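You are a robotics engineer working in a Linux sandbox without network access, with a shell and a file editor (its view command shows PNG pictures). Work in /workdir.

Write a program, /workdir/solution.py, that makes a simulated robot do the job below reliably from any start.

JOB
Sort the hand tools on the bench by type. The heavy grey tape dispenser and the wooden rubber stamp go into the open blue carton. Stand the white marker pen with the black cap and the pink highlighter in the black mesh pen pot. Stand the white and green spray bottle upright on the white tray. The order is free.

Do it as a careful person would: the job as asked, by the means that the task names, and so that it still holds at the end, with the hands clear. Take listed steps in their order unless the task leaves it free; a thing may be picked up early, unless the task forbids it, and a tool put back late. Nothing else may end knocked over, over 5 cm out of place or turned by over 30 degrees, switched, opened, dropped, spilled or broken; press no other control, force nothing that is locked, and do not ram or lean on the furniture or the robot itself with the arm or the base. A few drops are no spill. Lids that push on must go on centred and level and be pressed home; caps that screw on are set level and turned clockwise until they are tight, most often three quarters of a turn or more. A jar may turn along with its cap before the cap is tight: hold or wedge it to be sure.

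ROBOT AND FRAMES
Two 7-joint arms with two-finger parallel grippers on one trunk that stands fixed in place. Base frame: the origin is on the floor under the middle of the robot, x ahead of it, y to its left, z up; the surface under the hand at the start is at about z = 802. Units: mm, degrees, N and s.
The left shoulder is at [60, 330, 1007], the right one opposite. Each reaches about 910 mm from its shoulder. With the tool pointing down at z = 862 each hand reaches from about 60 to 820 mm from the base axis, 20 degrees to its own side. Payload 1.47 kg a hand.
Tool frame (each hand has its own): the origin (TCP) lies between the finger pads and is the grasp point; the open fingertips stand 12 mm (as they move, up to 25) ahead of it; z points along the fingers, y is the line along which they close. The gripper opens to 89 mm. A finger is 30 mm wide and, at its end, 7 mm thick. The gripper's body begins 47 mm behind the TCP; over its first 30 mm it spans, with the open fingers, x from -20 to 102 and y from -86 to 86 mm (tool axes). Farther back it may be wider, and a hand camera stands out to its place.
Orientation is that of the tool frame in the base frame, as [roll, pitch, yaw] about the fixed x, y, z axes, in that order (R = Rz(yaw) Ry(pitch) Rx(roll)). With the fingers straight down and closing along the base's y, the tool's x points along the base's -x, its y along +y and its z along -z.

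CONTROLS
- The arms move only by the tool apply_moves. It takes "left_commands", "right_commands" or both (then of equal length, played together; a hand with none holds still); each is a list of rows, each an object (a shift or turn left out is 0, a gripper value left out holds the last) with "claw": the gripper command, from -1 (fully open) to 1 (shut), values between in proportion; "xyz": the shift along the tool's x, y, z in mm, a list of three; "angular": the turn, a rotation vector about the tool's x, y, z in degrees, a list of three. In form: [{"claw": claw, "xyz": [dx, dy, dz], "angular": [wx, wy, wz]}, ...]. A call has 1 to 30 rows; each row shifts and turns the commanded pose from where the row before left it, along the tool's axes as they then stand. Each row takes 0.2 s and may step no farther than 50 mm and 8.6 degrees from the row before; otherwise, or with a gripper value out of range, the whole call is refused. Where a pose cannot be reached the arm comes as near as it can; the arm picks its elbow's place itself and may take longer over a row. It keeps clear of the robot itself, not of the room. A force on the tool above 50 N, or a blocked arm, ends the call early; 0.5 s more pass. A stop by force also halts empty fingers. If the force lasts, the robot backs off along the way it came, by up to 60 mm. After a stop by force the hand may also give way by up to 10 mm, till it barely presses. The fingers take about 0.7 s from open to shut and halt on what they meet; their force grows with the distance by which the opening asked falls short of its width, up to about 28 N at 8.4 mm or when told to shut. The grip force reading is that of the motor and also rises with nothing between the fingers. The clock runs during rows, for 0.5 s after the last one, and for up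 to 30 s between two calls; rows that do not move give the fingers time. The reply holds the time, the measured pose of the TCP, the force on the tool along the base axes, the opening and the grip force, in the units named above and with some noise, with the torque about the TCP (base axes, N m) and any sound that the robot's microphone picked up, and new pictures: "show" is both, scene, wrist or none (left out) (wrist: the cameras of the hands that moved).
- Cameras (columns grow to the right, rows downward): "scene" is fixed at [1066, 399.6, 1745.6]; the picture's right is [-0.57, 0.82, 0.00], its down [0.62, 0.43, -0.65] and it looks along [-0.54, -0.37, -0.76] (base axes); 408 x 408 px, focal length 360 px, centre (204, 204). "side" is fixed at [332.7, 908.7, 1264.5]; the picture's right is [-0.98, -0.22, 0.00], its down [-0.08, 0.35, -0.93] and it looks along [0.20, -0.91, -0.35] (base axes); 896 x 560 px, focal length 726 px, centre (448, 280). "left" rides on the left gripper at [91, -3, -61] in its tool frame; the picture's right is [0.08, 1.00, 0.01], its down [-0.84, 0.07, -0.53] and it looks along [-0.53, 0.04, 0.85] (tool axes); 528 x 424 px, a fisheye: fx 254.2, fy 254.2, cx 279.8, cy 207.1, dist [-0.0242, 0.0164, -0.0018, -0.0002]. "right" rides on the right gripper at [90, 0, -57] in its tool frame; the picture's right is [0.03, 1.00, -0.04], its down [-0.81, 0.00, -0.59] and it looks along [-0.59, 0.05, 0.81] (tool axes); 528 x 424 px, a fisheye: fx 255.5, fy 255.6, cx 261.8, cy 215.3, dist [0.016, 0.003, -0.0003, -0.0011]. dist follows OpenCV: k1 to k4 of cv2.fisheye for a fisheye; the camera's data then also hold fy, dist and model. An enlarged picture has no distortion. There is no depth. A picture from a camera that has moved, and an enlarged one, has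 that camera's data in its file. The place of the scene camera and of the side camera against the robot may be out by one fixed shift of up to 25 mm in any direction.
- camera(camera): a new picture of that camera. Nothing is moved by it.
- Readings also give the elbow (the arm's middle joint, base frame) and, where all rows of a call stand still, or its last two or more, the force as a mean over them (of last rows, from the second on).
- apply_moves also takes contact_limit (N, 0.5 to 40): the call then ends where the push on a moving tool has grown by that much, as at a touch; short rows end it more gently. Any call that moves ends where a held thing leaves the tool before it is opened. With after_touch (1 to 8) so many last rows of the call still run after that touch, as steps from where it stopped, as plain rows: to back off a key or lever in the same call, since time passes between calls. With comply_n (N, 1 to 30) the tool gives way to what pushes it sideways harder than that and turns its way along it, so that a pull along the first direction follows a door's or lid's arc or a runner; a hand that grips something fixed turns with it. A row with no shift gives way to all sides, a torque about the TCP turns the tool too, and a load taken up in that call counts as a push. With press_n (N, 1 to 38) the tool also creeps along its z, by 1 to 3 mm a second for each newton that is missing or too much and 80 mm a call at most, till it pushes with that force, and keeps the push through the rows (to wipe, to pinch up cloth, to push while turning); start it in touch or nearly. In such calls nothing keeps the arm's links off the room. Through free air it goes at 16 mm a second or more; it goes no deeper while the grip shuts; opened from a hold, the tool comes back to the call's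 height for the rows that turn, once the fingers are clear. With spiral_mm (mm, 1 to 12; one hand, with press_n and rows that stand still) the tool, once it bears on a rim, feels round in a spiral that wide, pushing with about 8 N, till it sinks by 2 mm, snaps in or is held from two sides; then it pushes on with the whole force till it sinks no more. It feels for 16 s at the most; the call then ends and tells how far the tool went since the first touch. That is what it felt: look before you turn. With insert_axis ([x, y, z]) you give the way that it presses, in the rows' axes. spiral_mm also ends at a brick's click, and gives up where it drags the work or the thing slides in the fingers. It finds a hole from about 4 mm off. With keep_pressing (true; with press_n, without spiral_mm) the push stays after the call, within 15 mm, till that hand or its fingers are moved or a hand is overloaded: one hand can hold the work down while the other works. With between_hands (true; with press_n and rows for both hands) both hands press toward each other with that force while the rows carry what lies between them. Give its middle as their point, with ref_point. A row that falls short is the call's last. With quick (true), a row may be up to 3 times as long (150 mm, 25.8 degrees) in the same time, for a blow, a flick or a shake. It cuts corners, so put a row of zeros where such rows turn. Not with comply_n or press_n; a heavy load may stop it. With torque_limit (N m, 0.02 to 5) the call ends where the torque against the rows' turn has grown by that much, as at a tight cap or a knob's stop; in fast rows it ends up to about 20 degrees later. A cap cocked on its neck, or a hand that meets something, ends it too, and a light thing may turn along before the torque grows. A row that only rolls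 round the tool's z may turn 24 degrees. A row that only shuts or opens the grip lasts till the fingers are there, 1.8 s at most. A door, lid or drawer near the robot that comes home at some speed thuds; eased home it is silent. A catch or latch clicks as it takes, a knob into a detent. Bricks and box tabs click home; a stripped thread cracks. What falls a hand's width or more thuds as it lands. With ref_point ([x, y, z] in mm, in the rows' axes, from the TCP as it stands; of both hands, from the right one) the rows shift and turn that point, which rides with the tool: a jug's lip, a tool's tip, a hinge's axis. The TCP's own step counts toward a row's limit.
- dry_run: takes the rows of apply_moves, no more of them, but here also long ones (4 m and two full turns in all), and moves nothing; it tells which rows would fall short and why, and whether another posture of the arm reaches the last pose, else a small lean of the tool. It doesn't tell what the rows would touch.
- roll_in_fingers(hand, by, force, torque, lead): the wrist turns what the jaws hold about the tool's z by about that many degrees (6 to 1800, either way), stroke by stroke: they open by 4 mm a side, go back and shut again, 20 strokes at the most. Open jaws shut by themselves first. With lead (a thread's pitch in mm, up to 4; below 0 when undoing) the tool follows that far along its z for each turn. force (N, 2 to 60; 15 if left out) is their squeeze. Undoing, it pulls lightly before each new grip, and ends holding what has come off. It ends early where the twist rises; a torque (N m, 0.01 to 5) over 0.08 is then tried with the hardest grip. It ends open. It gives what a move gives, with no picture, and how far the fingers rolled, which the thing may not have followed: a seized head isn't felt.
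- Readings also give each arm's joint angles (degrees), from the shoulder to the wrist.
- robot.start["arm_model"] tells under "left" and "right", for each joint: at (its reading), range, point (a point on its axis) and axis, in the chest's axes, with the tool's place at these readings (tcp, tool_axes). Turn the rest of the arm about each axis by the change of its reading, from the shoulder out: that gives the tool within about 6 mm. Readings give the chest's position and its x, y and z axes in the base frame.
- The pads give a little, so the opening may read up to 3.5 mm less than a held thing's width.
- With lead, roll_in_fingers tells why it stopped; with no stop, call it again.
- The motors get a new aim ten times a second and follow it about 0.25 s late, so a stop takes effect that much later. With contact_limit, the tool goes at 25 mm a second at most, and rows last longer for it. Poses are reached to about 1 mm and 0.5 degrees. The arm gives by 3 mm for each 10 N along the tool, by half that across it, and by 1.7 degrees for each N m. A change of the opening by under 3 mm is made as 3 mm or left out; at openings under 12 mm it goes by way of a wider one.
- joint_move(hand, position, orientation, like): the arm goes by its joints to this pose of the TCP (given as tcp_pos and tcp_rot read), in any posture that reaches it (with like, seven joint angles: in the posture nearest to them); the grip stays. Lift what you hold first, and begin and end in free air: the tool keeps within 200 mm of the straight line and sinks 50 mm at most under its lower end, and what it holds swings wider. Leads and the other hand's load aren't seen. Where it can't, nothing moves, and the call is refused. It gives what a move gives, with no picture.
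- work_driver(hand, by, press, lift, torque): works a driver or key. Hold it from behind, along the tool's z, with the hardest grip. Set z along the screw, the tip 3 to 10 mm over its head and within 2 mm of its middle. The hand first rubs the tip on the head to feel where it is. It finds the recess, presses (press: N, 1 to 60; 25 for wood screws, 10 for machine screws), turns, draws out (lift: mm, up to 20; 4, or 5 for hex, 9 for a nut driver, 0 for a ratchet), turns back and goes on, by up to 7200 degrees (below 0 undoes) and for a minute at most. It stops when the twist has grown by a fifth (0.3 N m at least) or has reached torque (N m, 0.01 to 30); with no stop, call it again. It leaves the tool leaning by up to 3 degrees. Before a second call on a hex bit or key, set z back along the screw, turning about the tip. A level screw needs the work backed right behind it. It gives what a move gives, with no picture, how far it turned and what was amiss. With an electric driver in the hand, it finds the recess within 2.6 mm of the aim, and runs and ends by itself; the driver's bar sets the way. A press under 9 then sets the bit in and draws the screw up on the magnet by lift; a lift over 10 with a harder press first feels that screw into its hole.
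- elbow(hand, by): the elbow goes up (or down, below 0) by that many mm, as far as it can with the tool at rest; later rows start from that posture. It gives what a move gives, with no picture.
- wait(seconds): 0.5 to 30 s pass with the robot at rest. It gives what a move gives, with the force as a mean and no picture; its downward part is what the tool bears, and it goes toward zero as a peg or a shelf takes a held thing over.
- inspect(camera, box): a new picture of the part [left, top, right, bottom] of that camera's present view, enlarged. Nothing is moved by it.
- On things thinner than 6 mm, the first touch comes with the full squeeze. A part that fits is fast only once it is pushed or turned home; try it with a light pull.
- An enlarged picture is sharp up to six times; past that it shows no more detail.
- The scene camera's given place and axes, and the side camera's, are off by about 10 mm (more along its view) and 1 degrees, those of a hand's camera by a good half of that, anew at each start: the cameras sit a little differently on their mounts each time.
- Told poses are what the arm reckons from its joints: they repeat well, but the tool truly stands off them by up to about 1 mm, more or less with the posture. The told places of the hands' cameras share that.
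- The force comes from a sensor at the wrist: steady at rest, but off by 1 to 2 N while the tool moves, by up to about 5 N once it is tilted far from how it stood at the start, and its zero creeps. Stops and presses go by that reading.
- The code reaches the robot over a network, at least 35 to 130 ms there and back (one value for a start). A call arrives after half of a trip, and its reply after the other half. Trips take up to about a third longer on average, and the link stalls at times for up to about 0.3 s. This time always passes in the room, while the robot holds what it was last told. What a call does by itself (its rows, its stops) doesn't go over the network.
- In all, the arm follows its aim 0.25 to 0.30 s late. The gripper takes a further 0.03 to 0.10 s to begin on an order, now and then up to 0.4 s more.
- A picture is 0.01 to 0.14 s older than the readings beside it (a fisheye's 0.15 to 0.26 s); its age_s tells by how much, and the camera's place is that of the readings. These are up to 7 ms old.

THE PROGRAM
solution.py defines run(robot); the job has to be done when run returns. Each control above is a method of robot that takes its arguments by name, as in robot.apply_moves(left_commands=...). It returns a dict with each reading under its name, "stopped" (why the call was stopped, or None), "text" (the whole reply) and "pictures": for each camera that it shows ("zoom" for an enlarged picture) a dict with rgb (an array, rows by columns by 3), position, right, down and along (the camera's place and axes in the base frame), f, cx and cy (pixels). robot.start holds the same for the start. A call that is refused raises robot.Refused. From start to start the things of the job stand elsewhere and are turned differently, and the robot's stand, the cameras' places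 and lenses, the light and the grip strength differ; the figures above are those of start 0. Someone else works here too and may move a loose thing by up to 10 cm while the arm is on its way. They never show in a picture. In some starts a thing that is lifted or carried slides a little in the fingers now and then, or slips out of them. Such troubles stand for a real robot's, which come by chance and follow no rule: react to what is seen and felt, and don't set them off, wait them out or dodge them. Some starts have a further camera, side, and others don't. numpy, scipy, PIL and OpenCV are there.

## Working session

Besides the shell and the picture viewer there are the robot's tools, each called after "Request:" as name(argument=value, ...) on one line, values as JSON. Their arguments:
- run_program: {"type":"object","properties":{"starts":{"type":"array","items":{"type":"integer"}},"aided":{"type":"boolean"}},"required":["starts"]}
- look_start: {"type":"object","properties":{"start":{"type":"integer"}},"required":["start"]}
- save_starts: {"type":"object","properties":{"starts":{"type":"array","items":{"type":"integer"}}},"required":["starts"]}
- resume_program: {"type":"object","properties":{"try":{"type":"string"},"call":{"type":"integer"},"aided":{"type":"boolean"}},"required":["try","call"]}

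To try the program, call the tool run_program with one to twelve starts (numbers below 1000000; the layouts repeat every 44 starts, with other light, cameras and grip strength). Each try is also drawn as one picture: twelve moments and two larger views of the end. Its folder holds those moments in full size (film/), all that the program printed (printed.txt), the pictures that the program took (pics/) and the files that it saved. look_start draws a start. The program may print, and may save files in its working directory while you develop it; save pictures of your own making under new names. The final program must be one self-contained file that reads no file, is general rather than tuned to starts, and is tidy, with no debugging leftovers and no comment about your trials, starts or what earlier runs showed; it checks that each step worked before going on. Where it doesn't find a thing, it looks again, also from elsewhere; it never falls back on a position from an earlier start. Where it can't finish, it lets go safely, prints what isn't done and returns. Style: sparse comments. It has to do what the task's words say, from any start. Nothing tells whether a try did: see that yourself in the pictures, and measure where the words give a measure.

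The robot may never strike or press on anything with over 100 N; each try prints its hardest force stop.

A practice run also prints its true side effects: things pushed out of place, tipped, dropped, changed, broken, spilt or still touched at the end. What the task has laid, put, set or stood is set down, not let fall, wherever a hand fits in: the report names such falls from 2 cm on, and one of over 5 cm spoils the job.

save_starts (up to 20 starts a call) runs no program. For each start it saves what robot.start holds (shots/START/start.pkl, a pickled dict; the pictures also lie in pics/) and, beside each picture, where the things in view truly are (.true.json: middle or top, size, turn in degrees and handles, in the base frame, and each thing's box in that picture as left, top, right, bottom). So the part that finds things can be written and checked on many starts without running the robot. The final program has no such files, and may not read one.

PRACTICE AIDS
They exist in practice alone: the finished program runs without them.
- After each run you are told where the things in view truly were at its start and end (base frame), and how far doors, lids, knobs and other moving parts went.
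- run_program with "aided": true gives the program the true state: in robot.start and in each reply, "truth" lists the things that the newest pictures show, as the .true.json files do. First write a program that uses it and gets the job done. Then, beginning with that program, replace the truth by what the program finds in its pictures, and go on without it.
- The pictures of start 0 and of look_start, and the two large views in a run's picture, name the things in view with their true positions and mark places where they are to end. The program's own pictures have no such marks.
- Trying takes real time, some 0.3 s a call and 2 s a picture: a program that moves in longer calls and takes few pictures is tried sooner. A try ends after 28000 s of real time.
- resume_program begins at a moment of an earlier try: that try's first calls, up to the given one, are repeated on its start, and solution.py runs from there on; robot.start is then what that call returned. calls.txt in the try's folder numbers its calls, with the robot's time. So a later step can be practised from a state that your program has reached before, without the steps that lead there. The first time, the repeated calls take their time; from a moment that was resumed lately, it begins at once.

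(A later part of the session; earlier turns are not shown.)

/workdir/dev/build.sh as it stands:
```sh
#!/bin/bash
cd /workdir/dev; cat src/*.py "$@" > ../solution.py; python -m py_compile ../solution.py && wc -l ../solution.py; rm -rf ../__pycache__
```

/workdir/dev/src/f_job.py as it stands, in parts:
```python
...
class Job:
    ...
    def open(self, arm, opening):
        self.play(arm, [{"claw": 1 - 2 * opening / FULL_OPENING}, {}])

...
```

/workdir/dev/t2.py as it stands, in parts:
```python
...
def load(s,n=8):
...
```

Request:
run_program(starts=[110,115,116,117,118,119,120,122,123,124,126,127])

```text
start 110: the program ran to its end; ended at 441 s after 281 calls; force stops 0; side effects: none; picture: runs/014_start110/film.png
truly, at the start (base frame, mm): tape dispenser middle [527.0, 501.0, 834.0], turned 69.0 degrees; display carton middle [715.0, 324.0, 853.0], turned -97.0 degrees; rubber stamp middle [446.0, -69.0, 837.0], turned 25.0 degrees; spray bottle middle [374.0, -225.0, 933.0], turned -174.0 degrees; weighing tray top [620.0, -188.0, 801.0], turned 93.0 degrees; marker pen middle [426.0, 66.0, 807.0], turned -133.0 degrees; pen pot middle [805.0, 129.0, 847.0], turned -93.0 degrees; highlighter middle [489.0, 303.0, 806.0], turned -72.0 degrees; spray bottle trigger middle [411.0, -222.0, 1023.0], turned to -0.0 degrees (shut 0.0, open 20.0); weighing tray middle [620.0, -188.0, 807.0], turned 93.0 degrees
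truly, at the end (base frame, mm): tape dispenser middle [687.0, 328.0, 838.0], turned 8.0 degrees; display carton middle [716.0, 323.0, 853.0], turned -96.0 degrees; rubber stamp middle [767.0, 275.0, 841.0], turned -152.0 degrees; spray bottle middle [617.0, -188.0, 937.0], turned -163.0 degrees; weighing tray top [620.0, -188.0, 801.0], turned 93.0 degrees; marker pen middle [796.0, 149.0, 869.0], turned 24.0 degrees; pen pot middle [806.0, 130.0, 847.0], turned -93.0 degrees; highlighter middle [817.0, 132.0, 860.0], turned -166.0 degrees
truly, parts that move: spray bottle trigger turns from 0 (shut) to 20 (open) degrees: -0 at the start, -0 to -0 on the way, -0 at the end; bench basket front left wheel turns from 0 (shut) to 360 (open) degrees: 0 at the start, 0 to 0 on the way, 0 at the end; bench basket pull handle turns from 0 (shut) to 140 (open) degrees: -0 at the start, -0 to -0 on the way, -0 at the end; white ruled notebook cover turns from 0 (shut) to 180 (open) degrees: -0 at the start, -0 to -0 on the way, -0 at the end; bench basket front handle turns from 0 (shut) to 92 (open) degrees: -0 at the start, -0 to -0 on the way, -0 at the end; bench basket front right wheel turns from 0 (shut) to 360 (open) degrees: 0 at the start, 0 to 0 on the way, 0 at the end; scanner power switch turns from -9 (shut) to 9 (open) degrees: 9 at the start, 9 to 9 on the way, 9 at the end; blue grid notebook cover turns from 0 (shut) to 180 (open) degrees: -0 at the start, -0 to -0 on the way, -0 at the end
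Setback: the rubber stamp slipped out of the fingers

start 115: the program ran to its end; ended at 410 s after 267 calls; force stops 0; side effects: none; picture: runs/014_start115/film.png
truly, at the start (base frame, mm): tape dispenser middle [447.0, 289.0, 838.0], turned 108.0 degrees; display carton middle [670.0, 217.0, 857.0], turned 92.0 degrees; rubber stamp middle [422.0, -124.0, 841.0], turned -166.0 degrees; spray bottle middle [497.0, -363.0, 937.0], turned -55.0 degrees; weighing tray top [846.0, -316.0, 805.0], turned 152.0 degrees; marker pen middle [360.0, -318.0, 811.0], turned -91.0 degrees; pen pot middle [787.0, -19.0, 851.0], turned -31.0 degrees; highlighter middle [438.0, 127.0, 810.0], turned -169.0 degrees; spray bottle trigger middle [477.0, -333.0, 1027.0], turned to -0.0 degrees (shut 0.0, open 20.0)
truly, at the end (base frame, mm): tape dispenser middle [716.0, 219.0, 842.0], turned 122.0 degrees; display carton middle [670.0, 217.0, 857.0], turned 92.0 degrees; rubber stamp middle [626.0, 202.0, 845.0], turned -161.0 degrees; spray bottle middle [834.0, -314.0, 941.0], turned 6.0 degrees; weighing tray top [846.0, -316.0, 805.0], turned 152.0 degrees; marker pen middle [806.0, -6.0, 873.0], turned 35.0 degrees; pen pot middle [787.0, -19.0, 851.0], turned -31.0 degrees; highlighter middle [791.0, -31.0, 865.0], turned -69.0 degrees
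truly, parts that move: spray bottle trigger turns from 0 (shut) to 20 (open) degrees: -0 at the start, -0 to -0 on the way, -0 at the end; bench basket front left wheel turns from 0 (shut) to 360 (open) degrees: 0 at the start, 0 to 0 on the way, 0 at the end; white ruled notebook cover turns from 0 (shut) to 180 (open) degrees: -0 at the start, -0 to -0 on the way, -0 at the end; scanner power switch turns from -9 (shut) to 9 (open) degrees: 9 at the start, 9 to 9 on the way, 9 at the end; bench basket pull handle turns from 0 (shut) to 140 (open) degrees: -0 at the start, -0 to -0 on the way, -0 at the end; blue grid notebook cover turns from 0 (shut) to 180 (open) degrees: -0 at the start, -0 to -0 on the way, -0 at the end; green plain notebook cover turns from 0 (shut) to 180 (open) degrees: -0 at the start, -0 to -0 on the way, -0 at the end

start 116: the program ran to its end; ended at 395 s after 245 calls; force stops 0; side effects: none; picture: runs/014_start116/film.png
truly, at the start (base frame, mm): tape dispenser middle [407.0, 438.0, 830.0], turned -101.0 degrees; display carton middle [721.0, 361.0, 849.0], turned -87.0 degrees; rubber stamp middle [532.0, 166.0, 833.0], turned -79.0 degrees; spray bottle middle [383.0, 78.0, 929.0], turned 15.0 degrees; weighing tray top [718.0, -101.0, 797.0], turned -110.0 degrees; marker pen middle [364.0, -89.0, 803.0], turned -93.0 degrees; pen pot middle [631.0, 142.0, 843.0], turned -145.0 degrees; highlighter middle [455.0, 251.0, 803.0], turned 99.0 degrees; spray bottle trigger middle [348.0, 68.0, 1020.0], turned to -0.0 degrees (shut 0.0, open 20.0); bench basket pull handle middle [546.0, 679.0, 1020.0], turned to -0.0 degrees (shut 0.0, open 140.0)
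truly, at the end (base frame, mm): tape dispenser middle [677.0, 359.0, 834.0], turned -147.0 degrees; display carton middle [722.0, 362.0, 849.0], turned -87.0 degrees; rubber stamp middle [771.0, 318.0, 837.0], turned -72.0 degrees; spray bottle middle [716.0, -100.0, 933.0], turned 25.0 degrees; weighing tray top [718.0, -101.0, 797.0], turned -110.0 degrees; marker pen middle [607.0, 141.0, 866.0], turned 87.0 degrees; pen pot middle [632.0, 143.0, 843.0], turned -145.0 degrees; highlighter middle [636.0, 154.0, 857.0], turned 76.0 degrees; bench basket front handle middle [647.0, 687.0, 1156.0], turned to -0.0 degrees (shut 0.0, open 92.0)
truly, parts that move: spray bottle trigger turns from 0 (shut) to 20 (open) degrees: -0 at the start, -0 to -0 on the way, -0 at the end; bench basket pull handle turns from 0 (shut) to 140 (open) degrees: -0 at the start, -0 to -0 on the way, -0 at the end; bench basket front handle turns from 0 (shut) to 92 (open) degrees: -0 at the start, -0 to -0 on the way, -0 at the end; bench basket front left wheel turns from 0 (shut) to 360 (open) degrees: 0 at the start, 0 to 0 on the way, 0 at the end; white ruled notebook cover turns from 0 (shut) to 180 (open) degrees: -0 at the start, -0 to -0 on the way, -0 at the end; bench basket front right wheel turns from 0 (shut) to 360 (open) degrees: 0 at the start, 0 to 0 on the way, 0 at the end; white grid notebook cover turns from 0 (shut) to 180 (open) degrees: -0 at the start, -0 to -0 on the way, -0 at the end; bench basket rear left wheel turns from 0 (shut) to 360 (open) degrees: 0 at the start, 0 to 0 on the way, 0 at the end

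start 117: the program ran to its end; ended at 385 s after 249 calls; force stops 0; side effects: none; picture: runs/014_start117/film.png
truly, at the start (base frame, mm): tape dispenser middle [439.0, 275.0, 836.0], turned 105.0 degrees; display carton middle [723.0, 247.0, 855.0], turned -86.0 degrees; rubber stamp middle [442.0, 76.0, 839.0], turned -44.0 degrees; spray bottle middle [571.0, -470.0, 934.0], turned -13.0 degrees; weighing tray top [779.0, -234.0, 803.0], turned -102.0 degrees; marker pen middle [409.0, -140.0, 809.0], turned 45.0 degrees; pen pot middle [561.0, 24.0, 849.0], turned 38.0 degrees; highlighter middle [555.0, -167.0, 808.0], turned -136.0 degrees; spray bottle trigger middle [535.0, -461.0, 1025.0], turned to -0.0 degrees (shut 0.0, open 20.0)
truly, at the end (base frame, mm): tape dispenser middle [679.0, 244.0, 840.0], turned 139.0 degrees; display carton middle [724.0, 247.0, 855.0], turned -86.0 degrees; rubber stamp middle [721.0, 290.0, 843.0], turned 140.0 degrees; spray bottle middle [781.0, -244.0, 938.0], turned 1.0 degrees; weighing tray top [779.0, -234.0, 803.0], turned -102.0 degrees; marker pen middle [575.0, 4.0, 871.0], turned 82.0 degrees; pen pot middle [562.0, 24.0, 849.0], turned 38.0 degrees; highlighter middle [572.0, 27.0, 862.0], turned -148.0 degrees
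truly, parts that move: spray bottle trigger turns from 0 (shut) to 20 (open) degrees: -0 at the start, -0 to -0 on the way, -0 at the end; bench basket front left wheel turns from 0 (shut) to 360 (open) degrees: 0 at the start, 0 to 0 on the way, 0 at the end; bench basket pull handle turns from 0 (shut) to 140 (open) degrees: -0 at the start, -0 to -0 on the way, -0 at the end; bench basket front handle turns from 0 (shut) to 92 (open) degrees: -0 at the start, -0 to -0 on the way, -0 at the end; printer power switch slides from 0 (shut) to 16 (open) mm: 0 at the start, 0 to 0 on the way, 0 at the end; label printer lid turns from 0 (shut) to 105 (open) degrees: -0 at the start, -0 to -0 on the way, -0 at the end; scanner power switch turns from -9 (shut) to 9 (open) degrees: 9 at the start, 9 to 9 on the way, 9 at the end; print key slides from 0 (shut) to 3 (open) mm: -0 at the start, -0 to -0 on the way, -0 at the end

start 118: the program ran to its end; ended at 398 s after 250 calls; force stops 0; side effects: none; picture: runs/014_start118/film.png
truly, at the start (base frame, mm): tape dispenser middle [418.0, 530.0, 829.0], turned 140.0 degrees; display carton middle [627.0, 313.0, 848.0], turned -90.0 degrees; rubber stamp middle [456.0, 3.0, 832.0], turned 38.0 degrees; spray bottle middle [655.0, -286.0, 928.0], turned 64.0 degrees; weighing tray top [794.0, -37.0, 796.0], turned -86.0 degrees; marker pen middle [479.0, -143.0, 802.0], turned 41.0 degrees; pen pot middle [746.0, 150.0, 842.0], turned -86.0 degrees; highlighter middle [553.0, 40.0, 802.0], turned 110.0 degrees; spray bottle trigger middle [639.0, -319.0, 1018.0], turned to -0.0 degrees (shut 0.0, open 20.0)
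truly, at the end (base frame, mm): tape dispenser middle [642.0, 331.0, 833.0], turned 137.0 degrees; display carton middle [627.0, 313.0, 848.0], turned -90.0 degrees; rubber stamp middle [582.0, 267.0, 836.0], turned -1.0 degrees; spray bottle middle [780.0, -39.0, 932.0], turned 18.0 degrees; weighing tray top [794.0, -37.0, 796.0], turned -86.0 degrees; marker pen middle [763.0, 132.0, 865.0], turned 99.0 degrees; pen pot middle [747.0, 150.0, 842.0], turned -86.0 degrees; highlighter middle [757.0, 156.0, 856.0], turned -142.0 degrees
truly, parts that move: spray bottle trigger turns from 0 (shut) to 20 (open) degrees: -0 at the start, -0 to -0 on the way, -0 at the end; white ruled notebook cover turns from 0 (shut) to 180 (open) degrees: -0 at the start, -0 to -0 on the way, -0 at the end; bench basket front left wheel turns from 0 (shut) to 360 (open) degrees: 0 at the start, 0 to 0 on the way, 0 at the end; scanner power switch turns from -9 (shut) to 9 (open) degrees: 9 at the start, 9 to 9 on the way, 9 at the end; blue grid notebook cover turns from 0 (shut) to 180 (open) degrees: -0 at the start, -0 to -0 on the way, -0 at the end; bench basket pull handle turns from 0 (shut) to 140 (open) degrees: -0 at the start, -0 to -0 on the way, -0 at the end; bench basket front handle turns from 0 (shut) to 92 (open) degrees: -0 at the start, -0 to -0 on the way, -0 at the end; bench basket front right wheel turns from 0 (shut) to 360 (open) degrees: 0 at the start, 0 to 0 on the way, 0 at the end

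start 119: the program ran to its end; ended at 405 s after 252 calls; force stops 0; side effects: none; picture: runs/014_start119/film.png
truly, at the start (base frame, mm): tape dispenser middle [400.0, 455.0, 826.0], turned 91.0 degrees; display carton middle [722.0, 233.0, 845.0], turned 119.0 degrees; rubber stamp middle [481.0, 57.0, 829.0], turned 179.0 degrees; spray bottle middle [554.0, -247.0, 925.0], turned -98.0 degrees; weighing tray top [765.0, -297.0, 793.0], turned -89.0 degrees; marker pen middle [527.0, -87.0, 799.0], turned -66.0 degrees; pen pot middle [794.0, 3.0, 839.0], turned 1.0 degrees; highlighter middle [665.0, -77.0, 799.0], turned -58.0 degrees; spray bottle trigger middle [559.0, -211.0, 1015.0], turned to -0.0 degrees (shut 0.0, open 20.0)
truly, at the end (base frame, mm): tape dispenser middle [719.0, 233.0, 830.0], turned 29.0 degrees; display carton middle [722.0, 232.0, 845.0], turned 119.0 degrees; rubber stamp middle [642.0, 255.0, 833.0], turned -150.0 degrees; spray bottle middle [739.0, -307.0, 929.0], turned 178.0 degrees; weighing tray top [765.0, -297.0, 793.0], turned -89.0 degrees; marker pen middle [781.0, -14.0, 862.0], turned 58.0 degrees; pen pot middle [794.0, 3.0, 839.0], turned 1.0 degrees; highlighter middle [807.0, 0.0, 853.0], turned 163.0 degrees
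truly, parts that move: spray bottle trigger turns from 0 (shut) to 20 (open) degrees: -0 at the start, -0 to -0 on the way, -0 at the end; white ruled notebook cover turns from 0 (shut) to 180 (open) degrees: -0 at the start, -0 to -0 on the way, -0 at the end; scanner power switch turns from -9 (shut) to 9 (open) degrees: 9 at the start, 9 to 9 on the way, 9 at the end; bench basket pull handle turns from 0 (shut) to 140 (open) degrees: -0 at the start, -0 to -0 on the way, -0 at the end; bench basket front left wheel turns from 0 (shut) to 360 (open) degrees: 0 at the start, 0 to 0 on the way, 0 at the end; bench basket front handle turns from 0 (shut) to 92 (open) degrees: -0 at the start, -0 to -0 on the way, -0 at the end; blue grid notebook cover turns from 0 (shut) to 180 (open) degrees: -0 at the start, -0 to -0 on the way, -0 at the end; green plain notebook cover turns from 0 (shut) to 180 (open) degrees: -0 at the start, -0 to -0 on the way, -0 at the end

start 120: the program ran to its end; ended at 377 s after 253 calls; force stops 0; side effects: none; picture: runs/014_start120/film.png
truly, at the start (base frame, mm): tape dispenser middle [447.0, 418.0, 842.0], turned 79.0 degrees; display carton middle [764.0, 248.0, 861.0], turned 88.0 degrees; rubber stamp middle [490.0, 229.0, 845.0], turned -88.0 degrees; spray bottle middle [450.0, -219.0, 941.0], turned -82.0 degrees; weighing tray top [751.0, -265.0, 809.0], turned -89.0 degrees; marker pen middle [552.0, -105.0, 815.0], turned 28.0 degrees; pen pot middle [749.0, 46.0, 855.0], turned 82.0 degrees; highlighter middle [566.0, 137.0, 814.0], turned -112.0 degrees; spray bottle trigger middle [445.0, -183.0, 1031.0], turned to -0.0 degrees (shut 0.0, open 20.0)
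truly, at the end (base frame, mm): tape dispenser middle [763.0, 262.0, 846.0], turned 28.0 degrees; display carton middle [764.0, 248.0, 861.0], turned 88.0 degrees; rubber stamp middle [661.0, 268.0, 849.0], turned -106.0 degrees; spray bottle middle [733.0, -260.0, 945.0], turned -133.0 degrees; weighing tray top [751.0, -265.0, 809.0], turned -89.0 degrees; marker pen middle [758.0, 26.0, 877.0], turned 15.0 degrees; pen pot middle [750.0, 46.0, 855.0], turned 82.0 degrees; highlighter middle [762.0, 52.0, 869.0], turned 18.0 degrees
truly, parts that move: spray bottle trigger turns from 0 (shut) to 20 (open) degrees: -0 at the start, -0 to -0 on the way, -0 at the end; white ruled notebook cover turns from 0 (shut) to 180 (open) degrees: -0 at the start, -0 to -0 on the way, -0 at the end; scanner power switch turns from -9 (shut) to 9 (open) degrees: 9 at the start, 9 to 9 on the way, 9 at the end; bench basket front left wheel turns from 0 (shut) to 360 (open) degrees: 0 at the start, 0 to 0 on the way, 0 at the end; bench basket pull handle turns from 0 (shut) to 140 (open) degrees: -0 at the start, -0 to -0 on the way, -0 at the end; bench basket front handle turns from 0 (shut) to 92 (open) degrees: -0 at the start, -0 to -0 on the way, -0 at the end; bench basket front right wheel turns from 0 (shut) to 360 (open) degrees: 0 at the start, 0 to 0 on the way, 0 at the end; bench basket rear left wheel turns from 0 (shut) to 360 (open) degrees: 0 at the start, 0 to 0 on the way, 0 at the end

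start 122: the program ran to its end; ended at 449 s after 313 calls; force stops 0; side effects: none; picture: runs/014_start122/film.png
truly, at the start (base frame, mm): tape dispenser middle [416.0, 400.0, 833.0], turned 86.0 degrees; display carton middle [796.0, 255.0, 852.0], turned -19.0 degrees; rubber stamp middle [414.0, -31.0, 836.0], turned -123.0 degrees; spray bottle middle [503.0, -492.0, 932.0], turned -19.0 degrees; weighing tray top [821.0, -315.0, 800.0], turned 25.0 degrees; marker pen middle [451.0, -202.0, 806.0], turned -23.0 degrees; pen pot middle [774.0, 26.0, 846.0], turned -173.0 degrees; highlighter middle [519.0, -48.0, 805.0], turned -155.0 degrees; spray bottle trigger middle [469.0, -480.0, 1022.0], turned to -0.0 degrees (shut 0.0, open 20.0)
truly, at the end (base frame, mm): tape dispenser middle [805.0, 235.0, 837.0], turned 26.0 degrees; display carton middle [797.0, 254.0, 852.0], turned -19.0 degrees; rubber stamp middle [784.0, 308.0, 840.0], turned -97.0 degrees; spray bottle middle [829.0, -317.0, 936.0], turned -4.0 degrees; weighing tray top [821.0, -315.0, 800.0], turned 25.0 degrees; marker pen middle [782.0, 7.0, 869.0], turned -88.0 degrees; pen pot middle [775.0, 26.0, 846.0], turned -173.0 degrees; highlighter middle [783.0, 34.0, 859.0], turned -146.0 degrees
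truly, parts that move: spray bottle trigger turns from 0 (shut) to 20 (open) degrees: -0 at the start, -0 to -0 on the way, -0 at the end; bench basket front left wheel turns from 0 (shut) to 360 (open) degrees: 0 at the start, 0 to 0 on the way, 0 at the end; bench basket pull handle turns from 0 (shut) to 140 (open) degrees: -0 at the start, -0 to -0 on the way, -0 at the end; bench basket front handle turns from 0 (shut) to 92 (open) degrees: -0 at the start, -0 to -0 on the way, -0 at the end; white ruled notebook cover turns from 0 (shut) to 180 (open) degrees: -0 at the start, -0 to -0 on the way, -0 at the end; printer power switch slides from 0 (shut) to 16 (open) mm: 0 at the start, 0 to 0 on the way, 0 at the end; print key slides from 0 (shut) to 3 (open) mm: -0 at the start, -0 to -0 on the way, -0 at the end; label printer lid turns from 0 (shut) to 105 (open) degrees: -0 at the start, -0 to -0 on the way, -0 at the end
Trying again: no way to put the spray bottle down

start 123: the program ran to its end; ended at 382 s after 247 calls; force stops 0; side effects: none; picture: runs/014_start123/film.png
truly, at the start (base frame, mm): tape dispenser middle [428.0, 208.0, 827.0], turned -155.0 degrees; display carton middle [710.0, 239.0, 846.0], turned -68.0 degrees; rubber stamp middle [359.0, -13.0, 830.0], turned 74.0 degrees; spray bottle middle [468.0, -363.0, 926.0], turned -55.0 degrees; weighing tray top [722.0, -258.0, 794.0], turned -8.0 degrees; marker pen middle [537.0, 47.0, 800.0], turned 16.0 degrees; pen pot middle [718.0, 47.0, 840.0], turned 127.0 degrees; highlighter middle [431.0, -138.0, 799.0], turned 138.0 degrees; spray bottle trigger middle [446.0, -334.0, 1016.0], turned to -0.0 degrees (shut 0.0, open 20.0)
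truly, at the end (base frame, mm): tape dispenser middle [683.0, 230.0, 831.0], turned -144.0 degrees; display carton middle [711.0, 239.0, 846.0], turned -68.0 degrees; rubber stamp middle [800.0, 257.0, 834.0], turned 83.0 degrees; spray bottle middle [726.0, -256.0, 930.0], turned 7.0 degrees; weighing tray top [722.0, -258.0, 794.0], turned -8.0 degrees; marker pen middle [710.0, 62.0, 862.0], turned 72.0 degrees; pen pot middle [719.0, 47.0, 840.0], turned 127.0 degrees; highlighter middle [729.0, 45.0, 853.0], turned -165.0 degrees; bench basket front handle middle [684.0, 630.0, 1153.0], turned to -0.0 degrees (shut 0.0, open 92.0); bench basket pull handle middle [583.0, 627.0, 1016.0], turned to -0.0 degrees (shut 0.0, open 140.0)
truly, parts that move: spray bottle trigger turns from 0 (shut) to 20 (open) degrees: -0 at the start, -0 to -0 on the way, -0 at the end; bench basket front handle turns from 0 (shut) to 92 (open) degrees: -0 at the start, -0 to -0 on the way, -0 at the end; bench basket pull handle turns from 0 (shut) to 140 (open) degrees: -0 at the start, -0 to -0 on the way, -0 at the end; white ruled notebook cover turns from 0 (shut) to 180 (open) degrees: -0 at the start, -0 to -0 on the way, -0 at the end; bench basket front left wheel turns from 0 (shut) to 360 (open) degrees: 0 at the start, 0 to 0 on the way, 0 at the end; bench basket rear left wheel turns from 0 (shut) to 360 (open) degrees: 0 at the start, 0 to 0 on the way, 0 at the end; scanner power switch turns from -9 (shut) to 9 (open) degrees: 9 at the start, 9 to 9 on the way, 9 at the end; blue grid notebook cover turns from 0 (shut) to 180 (open) degrees: -0 at the start, -0 to -0 on the way, -0 at the end

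start 124: the program ran to its end; ended at 492 s after 336 calls; force stops 0; side effects: weigh tray was pushed out of place; picture: runs/014_start124/film.png
truly, at the start (base frame, mm): tape dispenser middle [467.0, 317.0, 834.0], turned -5.0 degrees; display carton middle [734.0, 221.0, 853.0], turned 64.0 degrees; rubber stamp middle [417.0, 153.0, 837.0], turned -23.0 degrees; spray bottle middle [445.0, -410.0, 933.0], turned 78.0 degrees; weighing tray top [821.0, -294.0, 801.0], turned 22.0 degrees; marker pen middle [569.0, -23.0, 807.0], turned -90.0 degrees; pen pot middle [744.0, -12.0, 847.0], turned -92.0 degrees; highlighter middle [581.0, -170.0, 807.0], turned -66.0 degrees; spray bottle trigger middle [437.0, -446.0, 1024.0], turned to -0.0 degrees (shut 0.0, open 20.0)
truly, at the end (base frame, mm): tape dispenser middle [734.0, 221.0, 838.0], turned -11.0 degrees; display carton middle [735.0, 220.0, 853.0], turned 64.0 degrees; rubber stamp middle [722.0, 296.0, 841.0], turned -12.0 degrees; spray bottle middle [916.0, -215.0, 937.0], turned 16.0 degrees; weighing tray top [997.0, -251.0, 801.0], turned 19.0 degrees; marker pen middle [733.0, -34.0, 870.0], turned 54.0 degrees; pen pot middle [745.0, -12.0, 847.0], turned -92.0 degrees; highlighter middle [756.0, -14.0, 861.0], turned -16.0 degrees
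truly, parts that move: spray bottle trigger turns from 0 (shut) to 20 (open) degrees: -0 at the start, -0 to -0 on the way, -0 at the end; scanner power switch turns from -9 (shut) to 9 (open) degrees: 9 at the start, 9 to 9 on the way, 9 at the end; bench basket front left wheel turns from 0 (shut) to 360 (open) degrees: 0 at the start, 0 to 0 on the way, 0 at the end; bench basket pull handle turns from 0 (shut) to 140 (open) degrees: -0 at the start, -0 to -0 on the way, -0 at the end; white ruled notebook cover turns from 0 (shut) to 180 (open) degrees: -0 at the start, -0 to -0 on the way, -0 at the end; bench basket front handle turns from 0 (shut) to 92 (open) degrees: -0 at the start, -0 to -0 on the way, -0 at the end; blue grid notebook cover turns from 0 (shut) to 180 (open) degrees: -0 at the start, -0 to -0 on the way, -0 at the end; green plain notebook cover turns from 0 (shut) to 180 (open) degrees: -0 at the start, -0 to -0 on the way, -0 at the end
Trying again: no way to put the spray bottle down
Trying again: no way to put the spray bottle down
Trying again: no way to put the spray bottle down
Trying again: the spray bottle did not come to rest where it should

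start 126: the program ran to its end; ended at 414 s after 254 calls; force stops 0; side effects: none; picture: runs/014_start126/film.png
truly, at the start (base frame, mm): tape dispenser middle [434.0, 314.0, 845.0], turned 86.0 degrees; display carton middle [685.0, 345.0, 864.0], turned -83.0 degrees; rubber stamp middle [546.0, 174.0, 848.0], turned -173.0 degrees; spray bottle middle [573.0, -376.0, 944.0], turned -82.0 degrees; weighing tray top [759.0, -157.0, 812.0], turned -104.0 degrees; marker pen middle [435.0, 41.0, 818.0], turned -176.0 degrees; pen pot middle [772.0, 159.0, 858.0], turned -159.0 degrees; highlighter middle [545.0, -34.0, 817.0], turned 101.0 degrees; spray bottle trigger middle [567.0, -340.0, 1034.0], turned to -0.0 degrees (shut 0.0, open 20.0)
truly, at the end (base frame, mm): tape dispenser middle [657.0, 341.0, 849.0], turned 157.0 degrees; display carton middle [685.0, 345.0, 864.0], turned -83.0 degrees; rubber stamp middle [694.0, 407.0, 852.0], turned -174.0 degrees; spray bottle middle [758.0, -162.0, 948.0], turned 16.0 degrees; weighing tray top [759.0, -157.0, 812.0], turned -104.0 degrees; marker pen middle [761.0, 179.0, 880.0], turned 11.0 degrees; pen pot middle [773.0, 159.0, 858.0], turned -159.0 degrees; highlighter middle [783.0, 165.0, 871.0], turned -152.0 degrees
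truly, parts that move: spray bottle trigger turns from 0 (shut) to 20 (open) degrees: -0 at the start, -0 to -0 on the way, -0 at the end; white ruled notebook cover turns from 0 (shut) to 180 (open) degrees: -0 at the start, -0 to -0 on the way, -0 at the end; bench basket front left wheel turns from 0 (shut) to 360 (open) degrees: 0 at the start, 0 to 0 on the way, 0 at the end; bench basket pull handle turns from 0 (shut) to 140 (open) degrees: -0 at the start, -0 to -0 on the way, -0 at the end; bench basket front handle turns from 0 (shut) to 92 (open) degrees: -0 at the start, -0 to -0 on the way, -0 at the end; scanner power switch turns from -9 (shut) to 9 (open) degrees: 9 at the start, 9 to 9 on the way, 9 at the end; printer power switch slides from 0 (shut) to 16 (open) mm: 0 at the start, 0 to 0 on the way, 0 at the end; blue grid notebook cover turns from 0 (shut) to 180 (open) degrees: -0 at the start, -0 to -0 on the way, -0 at the end

start 127: the program ran to its end; ended at 397 s after 248 calls; force stops 0; side effects: none; picture: runs/014_start127/film.png
truly, at the start (base frame, mm): tape dispenser middle [469.0, 159.0, 828.0], turned 83.0 degrees; display carton middle [697.0, 234.0, 847.0], turned 156.0 degrees; rubber stamp middle [626.0, -56.0, 831.0], turned 68.0 degrees; spray bottle middle [462.0, -423.0, 927.0], turned -80.0 degrees; weighing tray top [782.0, -270.0, 795.0], turned -95.0 degrees; marker pen middle [607.0, -265.0, 801.0], turned 58.0 degrees; pen pot middle [801.0, -42.0, 841.0], turned 55.0 degrees; highlighter middle [586.0, -153.0, 800.0], turned -178.0 degrees; spray bottle trigger middle [456.0, -387.0, 1017.0], turned to -0.0 degrees (shut 0.0, open 20.0)
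truly, at the end (base frame, mm): tape dispenser middle [714.0, 280.0, 832.0], turned 66.0 degrees; display carton middle [697.0, 234.0, 847.0], turned 156.0 degrees; rubber stamp middle [652.0, 173.0, 835.0], turned 159.0 degrees; spray bottle middle [783.0, -267.0, 931.0], turned 11.0 degrees; weighing tray top [782.0, -270.0, 795.0], turned -95.0 degrees; marker pen middle [784.0, -47.0, 860.0], turned -38.0 degrees; pen pot middle [802.0, -42.0, 841.0], turned 55.0 degrees; highlighter middle [811.0, -35.0, 854.0], turned -163.0 degrees
truly, parts that move: spray bottle trigger turns from 0 (shut) to 20 (open) degrees: -0 at the start, -0 to -0 on the way, -0 at the end; scanner power switch turns from -9 (shut) to 9 (open) degrees: 9 at the start, 9 to 9 on the way, 9 at the end; white ruled notebook cover turns from 0 (shut) to 180 (open) degrees: -0 at the start, -0 to -0 on the way, -0 at the end; blue grid notebook cover turns from 0 (shut) to 180 (open) degrees: -0 at the start, -0 to -0 on the way, -0 at the end; bench basket pull handle turns from 0 (shut) to 140 (open) degrees: -0 at the start, -0 to -0 on the way, -0 at the end; bench basket front handle turns from 0 (shut) to 92 (open) degrees: -0 at the start, -0 to -0 on the way, -0 at the end
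```

View /workdir/runs/014_start124/film.png

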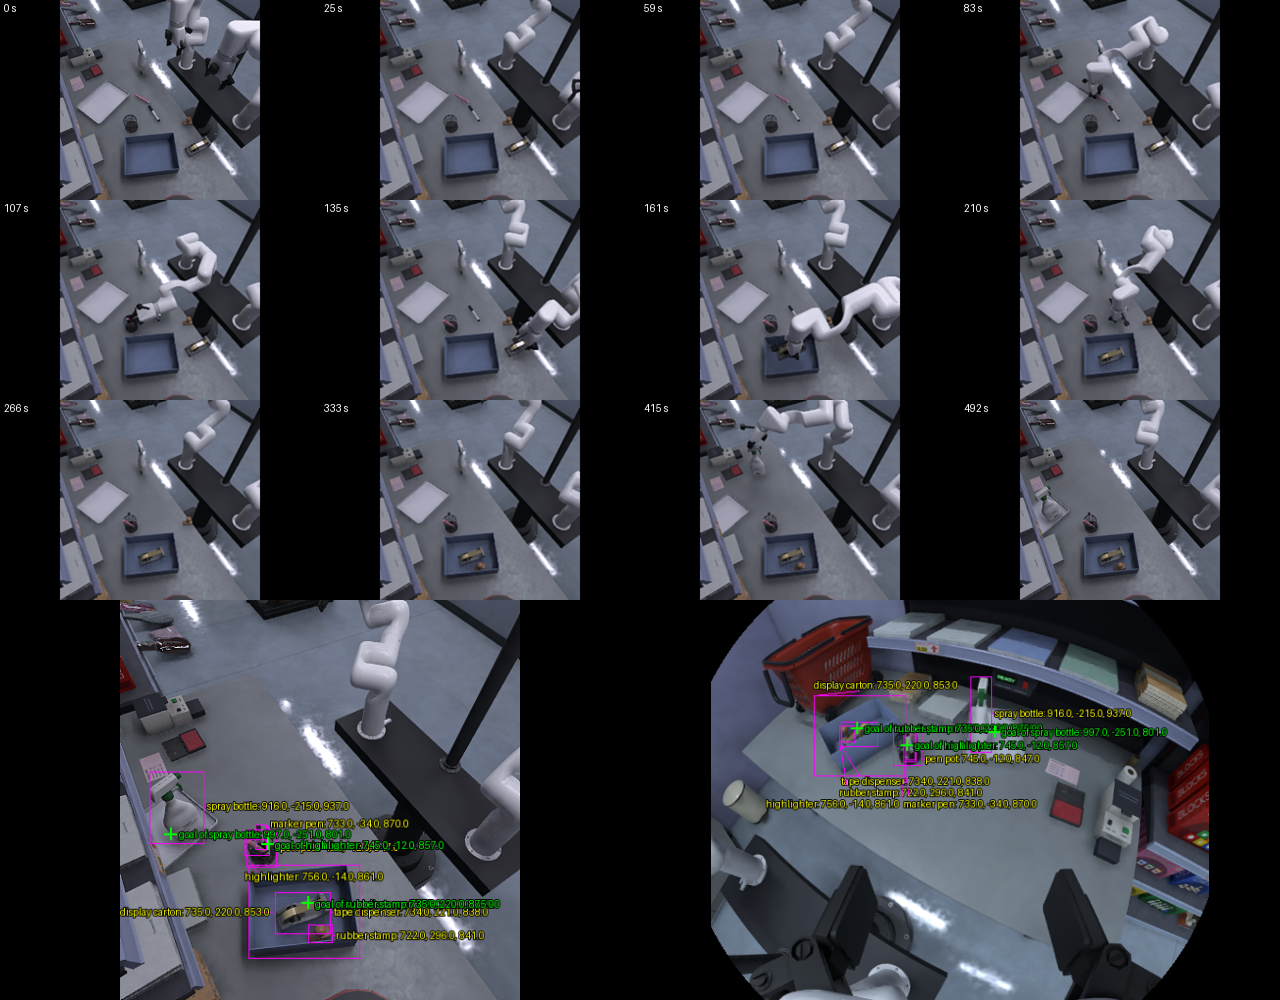

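```bash
cd /workdir/runs/014_start124 && ls && ls pics | wc -l && sed -n 1,5p calls.txt | cut -c1-400
```

```text
calls.txt
film
film.png
pics
printed.txt
solution.py
216
1 1.9 s apply_moves
2 3.7 s apply_moves
3 5.0 s apply_moves
4 5.8 s apply_moves
5 5.8 s inspect
```

```bash
cd /workdir/dev && ./build.sh tail.py
```

```text
1643 ../solution.py
```

Request:
run_program(starts=[124,122], aided=true)

```text
start 124: the program ran to its end; ended at 373 s after 245 calls; force stops 0; side effects: none; picture: runs/015_start124/film.png
truly, at the start (base frame, mm): tape dispenser middle [467.0, 317.0, 834.0], turned -5.0 degrees; display carton middle [734.0, 221.0, 853.0], turned 64.0 degrees; rubber stamp middle [417.0, 153.0, 837.0], turned -23.0 degrees; spray bottle middle [445.0, -410.0, 933.0], turned 78.0 degrees; weighing tray top [821.0, -294.0, 801.0], turned 22.0 degrees; marker pen middle [569.0, -23.0, 807.0], turned -90.0 degrees; pen pot middle [744.0, -12.0, 847.0], turned -92.0 degrees; highlighter middle [581.0, -170.0, 807.0], turned -66.0 degrees; spray bottle trigger middle [437.0, -446.0, 1024.0], turned to -0.0 degrees (shut 0.0, open 20.0)
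truly, at the end (base frame, mm): tape dispenser middle [733.0, 221.0, 838.0], turned -10.0 degrees; display carton middle [734.0, 221.0, 853.0], turned 64.0 degrees; rubber stamp middle [722.0, 295.0, 841.0], turned -12.0 degrees; spray bottle middle [799.0, -288.0, 937.0], turned 37.0 degrees; weighing tray top [821.0, -294.0, 801.0], turned 22.0 degrees; marker pen middle [734.0, -33.0, 870.0], turned 72.0 degrees; pen pot middle [745.0, -12.0, 847.0], turned -92.0 degrees; highlighter middle [755.0, -16.0, 861.0], turned -16.0 degrees
truly, parts that move: spray bottle trigger turns from 0 (shut) to 20 (open) degrees: -0 at the start, -0 to -0 on the way, -0 at the end; scanner power switch turns from -9 (shut) to 9 (open) degrees: 9 at the start, 9 to 9 on the way, 9 at the end; bench basket front left wheel turns from 0 (shut) to 360 (open) degrees: 0 at the start, 0 to 0 on the way, 0 at the end; bench basket pull handle turns from 0 (shut) to 140 (open) degrees: -0 at the start, -0 to -0 on the way, -0 at the end; white ruled notebook cover turns from 0 (shut) to 180 (open) degrees: -0 at the start, -0 to -0 on the way, -0 at the end; bench basket front handle turns from 0 (shut) to 92 (open) degrees: -0 at the start, -0 to -0 on the way, -0 at the end; blue grid notebook cover turns from 0 (shut) to 180 (open) degrees: -0 at the start, -0 to -0 on the way, -0 at the end; green plain notebook cover turns from 0 (shut) to 180 (open) degrees: -0 at the start, -0 to -0 on the way, -0 at the end

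start 122: the program ran to its end; ended at 378 s after 250 calls; force stops 0; side effects: none; picture: runs/015_start122/film.png
truly, at the start (base frame, mm): tape dispenser middle [416.0, 400.0, 833.0], turned 86.0 degrees; display carton middle [796.0, 255.0, 852.0], turned -19.0 degrees; rubber stamp middle [414.0, -31.0, 836.0], turned -123.0 degrees; spray bottle middle [503.0, -492.0, 932.0], turned -19.0 degrees; weighing tray top [821.0, -315.0, 800.0], turned 25.0 degrees; marker pen middle [451.0, -202.0, 806.0], turned -23.0 degrees; pen pot middle [774.0, 26.0, 846.0], turned -173.0 degrees; highlighter middle [519.0, -48.0, 805.0], turned -155.0 degrees; spray bottle trigger middle [469.0, -480.0, 1022.0], turned to -0.0 degrees (shut 0.0, open 20.0)
truly, at the end (base frame, mm): tape dispenser middle [805.0, 237.0, 837.0], turned 26.0 degrees; display carton middle [797.0, 255.0, 852.0], turned -19.0 degrees; rubber stamp middle [784.0, 308.0, 840.0], turned -96.0 degrees; spray bottle middle [821.0, -318.0, 936.0], turned -5.0 degrees; weighing tray top [821.0, -315.0, 800.0], turned 25.0 degrees; marker pen middle [786.0, 7.0, 869.0], turned -120.0 degrees; pen pot middle [775.0, 26.0, 846.0], turned -173.0 degrees; highlighter middle [783.0, 33.0, 859.0], turned -146.0 degrees
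truly, parts that move: spray bottle trigger turns from 0 (shut) to 20 (open) degrees: -0 at the start, -0 to -0 on the way, -0 at the end; bench basket front left wheel turns from 0 (shut) to 360 (open) degrees: 0 at the start, 0 to 0 on the way, 0 at the end; bench basket pull handle turns from 0 (shut) to 140 (open) degrees: -0 at the start, -0 to -0 on the way, -0 at the end; bench basket front handle turns from 0 (shut) to 92 (open) degrees: -0 at the start, -0 to -0 on the way, -0 at the end; white ruled notebook cover turns from 0 (shut) to 180 (open) degrees: -0 at the start, -0 to -0 on the way, -0 at the end; printer power switch slides from 0 (shut) to 16 (open) mm: 0 at the start, 0 to 0 on the way, 0 at the end; print key slides from 0 (shut) to 3 (open) mm: -0 at the start, -0 to -0 on the way, -0 at the end; scanner power switch turns from -9 (shut) to 9 (open) degrees: 9 at the start, 9 to 9 on the way, 9 at the end
```

```bash
cd /workdir/runs/014_start124 && tail -130 calls.txt | awk '{printf "%s %s %s | ", $1,$2,$4}'; echo; ls pics | tail -70 | tr '\n' ' '; cat pics/$(ls pics | grep json | tail -1)
```

```text
207 320.2 wait | 208 321.4 apply_moves | 209 322.6 apply_moves | 210 326.5 apply_moves | 211 327.4 apply_moves | 212 327.4 inspect | 213 327.5 inspect | 214 331.5 apply_moves | 215 332.7 apply_moves | 216 334.1 apply_moves | 217 334.9 apply_moves | 218 335.0 inspect | 219 335.1 inspect | 220 343.3 apply_moves | 221 344.8 apply_moves | 222 347.0 apply_moves | 223 347.9 apply_moves | 224 348.0 inspect | 225 348.0 inspect | 226 349.4 apply_moves | 227 353.1 apply_moves | 228 353.9 apply_moves | 229 354.0 inspect | 230 354.1 inspect | 231 355.6 apply_moves | 232 356.6 apply_moves | 233 358.0 apply_moves | 234 359.9 apply_moves | 235 361.0 apply_moves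 | 236 361.8 apply_moves | 237 361.9 inspect | 238 361.9 inspect | 239 369.0 apply_moves | 240 370.3 apply_moves | 241 371.1 apply_moves | 242 371.2 inspect | 243 371.3 inspect | 244 372.7 apply_moves | 245 372.7 inspect | 246 372.8 inspect | 247 373.9 apply_moves | 248 373.9 inspect | 249 374.0 inspect | 250 375.2 apply_moves | 251 375.3 inspect | 252 375.3 inspect | 253 377.9 apply_moves | 254 381.8 apply_moves | 255 383.0 apply_moves | 256 383.8 apply_moves | 257 383.9 inspect | 258 383.9 inspect | 259 391.8 apply_moves | 260 393.0 apply_moves | 261 393.9 apply_moves | 262 393.9 inspect | 263 394.0 inspect | 264 395.4 apply_moves | 265 397.4 apply_moves | 266 398.8 wait | 267 400.4 apply_moves | 268 401.2 apply_moves | 269 401.2 inspect | 270 401.3 inspect | 271 404.6 apply_moves | 272 405.8 apply_moves | 273 406.6 apply_moves | 274 406.7 inspect | 275 406.8 inspect | 276 408.1 apply_moves | 277 409.8 apply_moves | 278 413.4 apply_moves | 279 414.8 wait | 280 416.0 apply_moves | 281 417.2 apply_moves | 282 421.1 apply_moves | 283 421.9 apply_moves | 284 421.9 inspect | 285 422.0 inspect | 286 423.4 apply_moves | 287 426.3 joint_move | 288 427.7 apply_moves | 289 428.6 apply_moves | 290 428.6 inspect | 291 428.7 inspect | 292 432.1 apply_moves | 293 435.1 apply_moves | 294 437.8 apply_moves | 295 438.6 apply_moves | 296 438.6 inspect | 297 438.7 inspect | 298 440.0 apply_moves | 299 443.9 apply_moves | 300 444.7 apply_moves | 301 444.8 inspect | 302 444.8 inspect | 303 446.5 apply_moves | 304 447.6 apply_moves | 305 449.0 apply_moves | 306 450.9 apply_moves | 307 452.0 apply_moves | 308 452.8 apply_moves | 309 452.9 inspect | 310 452.9 inspect | 311 459.8 apply_moves | 312 461.0 apply_moves | 313 461.8 apply_moves | 314 461.9 inspect | 315 462.0 inspect | 316 464.0 apply_moves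 | 317 464.8 apply_moves | 318 464.9 inspect | 319 464.9 inspect | 320 467.2 apply_moves | 321 468.9 apply_moves | 322 472.5 apply_moves | 323 473.9 wait | 324 475.9 apply_moves | 325 478.0 apply_moves | 326 481.9 apply_moves | 327 482.7 apply_moves | 328 482.8 inspect | 329 482.8 inspect | 330 485.0 apply_moves | 331 488.8 apply_moves | 332 490.0 apply_moves | 333 491.5 apply_moves | 334 492.3 apply_moves | 335 492.3 inspect | 336 492.4 inspect | 
274_zoom.json 274_zoom.png 278_zoom.json 278_zoom.png 279_zoom.json 279_zoom.png 282_zoom.json 282_zoom.png 283_zoom.json 283_zoom.png 285_zoom.json 285_zoom.png 286_zoom.json 286_zoom.png 288_zoom.json 288_zoom.png 289_zoom.json 289_zoom.png 294_zoom.json 294_zoom.png 295_zoom.json 295_zoom.png 300_zoom.json 300_zoom.png 301_zoom.json 301_zoom.png 307_zoom.json 307_zoom.png 308_zoom.json 308_zoom.png 312_zoom.json 312_zoom.png 313_zoom.json 313_zoom.png 323_zoom.json 323_zoom.png 324_zoom.json 324_zoom.png 329_zoom.json 329_zoom.png 330_zoom.json 330_zoom.png 336_zoom.json 336_zoom.png 337_zoom.json 337_zoom.png 341_zoom.json 341_zoom.png 342_zoom.json 342_zoom.png 349_zoom.json 349_zoom.png 350_zoom.json 350_zoom.png 355_zoom.json 355_zoom.png 356_zoom.json 356_zoom.png 359_zoom.json 359_zoom.png 360_zoom.json 360_zoom.png 369_zoom.json 369_zoom.png 370_zoom.json 370_zoom.png 377_zoom.json 377_zoom.png 378_zoom.json 378_zoom.png {"position": [327.9, -424.7, 1424.6], "right": [0.4479, -0.8934, -0.0335], "down": [-0.7885, -0.3771, -0.4858], "along": [0.4214, 0.2441, -0.8734], "f": 235.5, "cx": 265.2, "cy": 305.5, "age_s": 0.257}
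```

```bash
cd /workdir/runs/015_start124 && grep -n "PICK spray" log.txt; awk '/PICK spray/{n=NR} {a[NR]=$0} END{for(i=n;i<=NR;i++)print a[i]}' log.txt | cut -c1-220
```

```text
246:PICK spray bottle right 1.86 grip (0, 0, 253) tilt 40.00 open 54 cpu 4.25
PICK spray bottle right 1.86 grip (0, 0, 253) tilt 40.00 open 54 cpu 4.25
      > l 320.00 apply 6  [ 330.2  419.7 1320.4] q [ -5 -44 -32 113  42  92 -75] F [0.5 1.  0.7] [0.04, 0.13, -0.15] w 88.80 0.00 
  travelled 0.05 tilt 65.00
      > r 321.40 apply 2  [ 330.2 -419.4 1320.7] q [  6 -49 -35 114  35  86 -69] F [ 0.4 -0.5  0.1] [0.02, 0.03, 0.07] w 54.10 0.00 
      > r 323.70 apply 8  [ 435.1 -462.7 1116.1] q [  36  -16  -67  105   23   94 -108] F [ 0.7 -0.1 -0.1] [0.03, 0.06, 0.06] w 54.10 0.00 
  travelled 0.64 tilt 40.00
   view 60 right
   view 61 left
  TRACK spray bottle True [0.79] moved 2.73 err [-0.5  2.7 -2.4] yaw 1 ttilt 0
      > r 326.10 apply 3  [ 434.5 -461.4 1117.5] q [  36  -17  -66  105   23   94 -107] F [0.9 0.  0. ] [0.01, 0.1, 0.09] w 54.10 0.00 
      > r 329.90 apply 8 6 [ 443.3 -411.1 1061.8] q [  32  -21  -57  119   22   81 -105] F [0.7 0.  0.3] [-0.01, 0.08, 0.05] w 54.10 0.00 
   view 62 right
   view 63 left
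  TRACK spray bottle True [0.58] moved 1.81 err [-1.2  1.3 -2.4] yaw 1 ttilt 0
      > r 332.40 apply 4 6 [ 443.6 -410.4 1056.2] q [  33  -21  -57  120   22   80 -106] F [ 0.5 -0.1  0.1] [0.01, 0.04, 0.03] w 54.10 0.20 
      > r 333.40 apply 2  [ 443.6 -410.3 1056.3] q [  33  -21  -57  120   22   80 -106] F [ 0.6 -0.2 -0.2] [0.05, 0.05, 0.04] w 54.10 0.10 
      > r 334.90 apply 2  [ 443.7 -410.4 1056.4] q [  33  -21  -57  120   22   80 -106] F [ 1.3 -0.1  0.8] [0.01, 0.09, 0.02] w 24.10 23.90 
      > r 336.80 apply 6 20 [ 443.2 -410.8 1080.6] q [  32  -22  -56  117   22   83 -104] F [ 0.5 -0.3 -7.7] [0.03, 0.07, 0.04] w 24.10 24.30 
      > r 337.80 apply 2  [ 443.3 -410.7 1080.6] q [  32  -22  -56  117   22   83 -104] F [ 0.8  0.  -7.8] [-0.01, 0.09, 0.06] w 24.10 24.50 
  GRASPED weight 7.60
   view 64 right
   view 65 left
  hold [0.57] moved 3.23 rot [-0.2  0.7 -0.3] err [ 0.8  1.7 -3.1] yaw 1 ttilt 0
      > r 345.60 apply 27  [ 795.7 -286.5 1090.4] q [ 26  40 -50  65  64  66 -63] F [ 0.4 -0.2 -7.8] [0.0, 0.02, 0.05] w 24.10 23.60 
      > r 346.80 apply 3  [ 794.7 -287.3 1092.3] q [ 26  39 -50  66  64  66 -63] F [ 0.6 -0.4 -7.9] [0.06, 0.07, 0.07] w 24.10 23.60 
  travelled 1.20 tilt 39.40
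   view 66 right
   view 67 left
  hold [0.55] moved 2.14 rot [ 0.1 -0.5 -0.1] err [ 1.7 -0.1 -2.9] yaw 1 ttilt 1
  TRACK tray True [0.79] moved 5.07 err [ 1.2  2.  -0.4] yaw 1 ttilt 0
      > r 349.40 apply 3  [ 800.2 -284.9 1092.2] q [ 25  40 -49  64  64  67 -62] F [ 0.6 -0.3 -7.9] [0.02, 0.07, 0.05] w 24.10 24.20 
      > r 351.10 apply 4 8.80 [ 800.3 -286.  1070.1] q [ 27  42 -51  66  66  66 -65] F [ 0.4  0.1 -8. ] [-0.01, 0.03, 0.01] w 24.10 23.70 
      > r 354.90 apply 30 10.10 [ 800.1 -286.8 1061.3] q [ 27  41 -50  69  67  64 -67] F [ 0.4 -0.9 -3.8] [0.04, 0.01, 0.05] w 24.10 24.20 stopped in row 16 (right hand): the force on the tool changed by as much as was a
      > r 356.20 wait 0  [ 800.  -286.3 1061.2] q [ 28  41 -50  69  67  63 -67] F [ 0.6 -1.  -5.8] [-0.03, 0.01, 0.05] w 24.10 23.60 
      > r 358.30 apply 3  [ 799.8 -285.6 1063.6] q [ 28  41 -50  68  66  64 -66] F [ 0.6 -0.2 -8.1] [0.04, 0.04, 0.04] w 24.10 23.90 
      > r 360.40 apply 2  [ 799.5 -285.9 1062.5] q [ 27  41 -50  69  66  64 -67] F [ 0.4 -0.2 -0.1] [0.03, 0.02, 0.03] w 39.60 0.10 
      > r 364.20 apply 8 5 [ 774.6 -305.7 1136. ] q [ 26  35 -52  65  61  70 -63] F [ 0.5 -0.2 -0.2] [0.04, 0.04, 0.04] w 39.60 0.00 
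   view 68 right
   view 69 left
  TRACK spray bottle True [0.78] moved 2.02 err [ 0.7  2.3 -2.7] yaw 2 ttilt 0
    track marker pen True [0.29, 0.45, 0.41, 0.47] moved 28.05 err [-8.2  5.6 -0.3] yaw 80 ttilt 91
      > r 368.90 apply 13  [ 330.1 -417.5 1321.1] q [ 18 -67 -25 123   2  67 -28] F [ 0.6 -0.3  0.2] [0.02, 0.05, 0.07] w 39.60 0.00 
      > r 370.30 apply 3  [ 329.8 -420.  1320. ] q [ 19 -67 -25 123   2  67 -29] F [ 0.5 -0.3  0. ] [0.04, 0.02, 0.05] w 39.60 0.20 
  travelled 0.02 tilt 58.75
      > r 371.80 apply 2  [ 329.8 -419.9 1320. ] q [ 19 -67 -25 123   2  67 -29] F [0.5 0.  0. ] [0.02, 0.02, 0.02] w 88.80 0.00 
   view 70 left
   view 71 right
    track marker pen True [0.34, 0.54, 0.19, 0.54] moved 29.24 err [ 0.6  0.3 -1. ] yaw 84 ttilt 91
cpu 50.28 mem 306 gap 14.13 wall 14.10
```

```bash
cd /workdir/dev && cat > pv.py <<'E'
import sys,glob,json,cv2,numpy as np
d=sys.argv[1]; lo,hi=int(sys.argv[2]),int(sys.argv[3]); S=int(sys.argv[4]) if len(sys.argv)>4 else 250
fs=[f for f in sorted(glob.glob(f'/workdir/runs/{d}/pics/*_zoom.png')) if lo<=int(f.split('/')[-1][:3])<=hi]
T=[]
for f in fs:
    im=cv2.resize(cv2.imread(f),(S,S),interpolation=cv2.INTER_AREA); j=json.load(open(f[:-3]+'json'))
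    cv2.putText(im,f.split('/')[-1][:3]+' '+str([int(x) for x in j['position']]),(2,14),0,0.45,(0,255,255),1); T.append(im)
n=1500//S
while len(T)%n: T.append(T[0]*0)
cv2.imwrite('a.png',np.vstack([np.hstack(T[i:i+n]) for i in range(0,len(T),n)]))
E
python pv.py 014_start124 255 378 187
```

```text
(no output)
```

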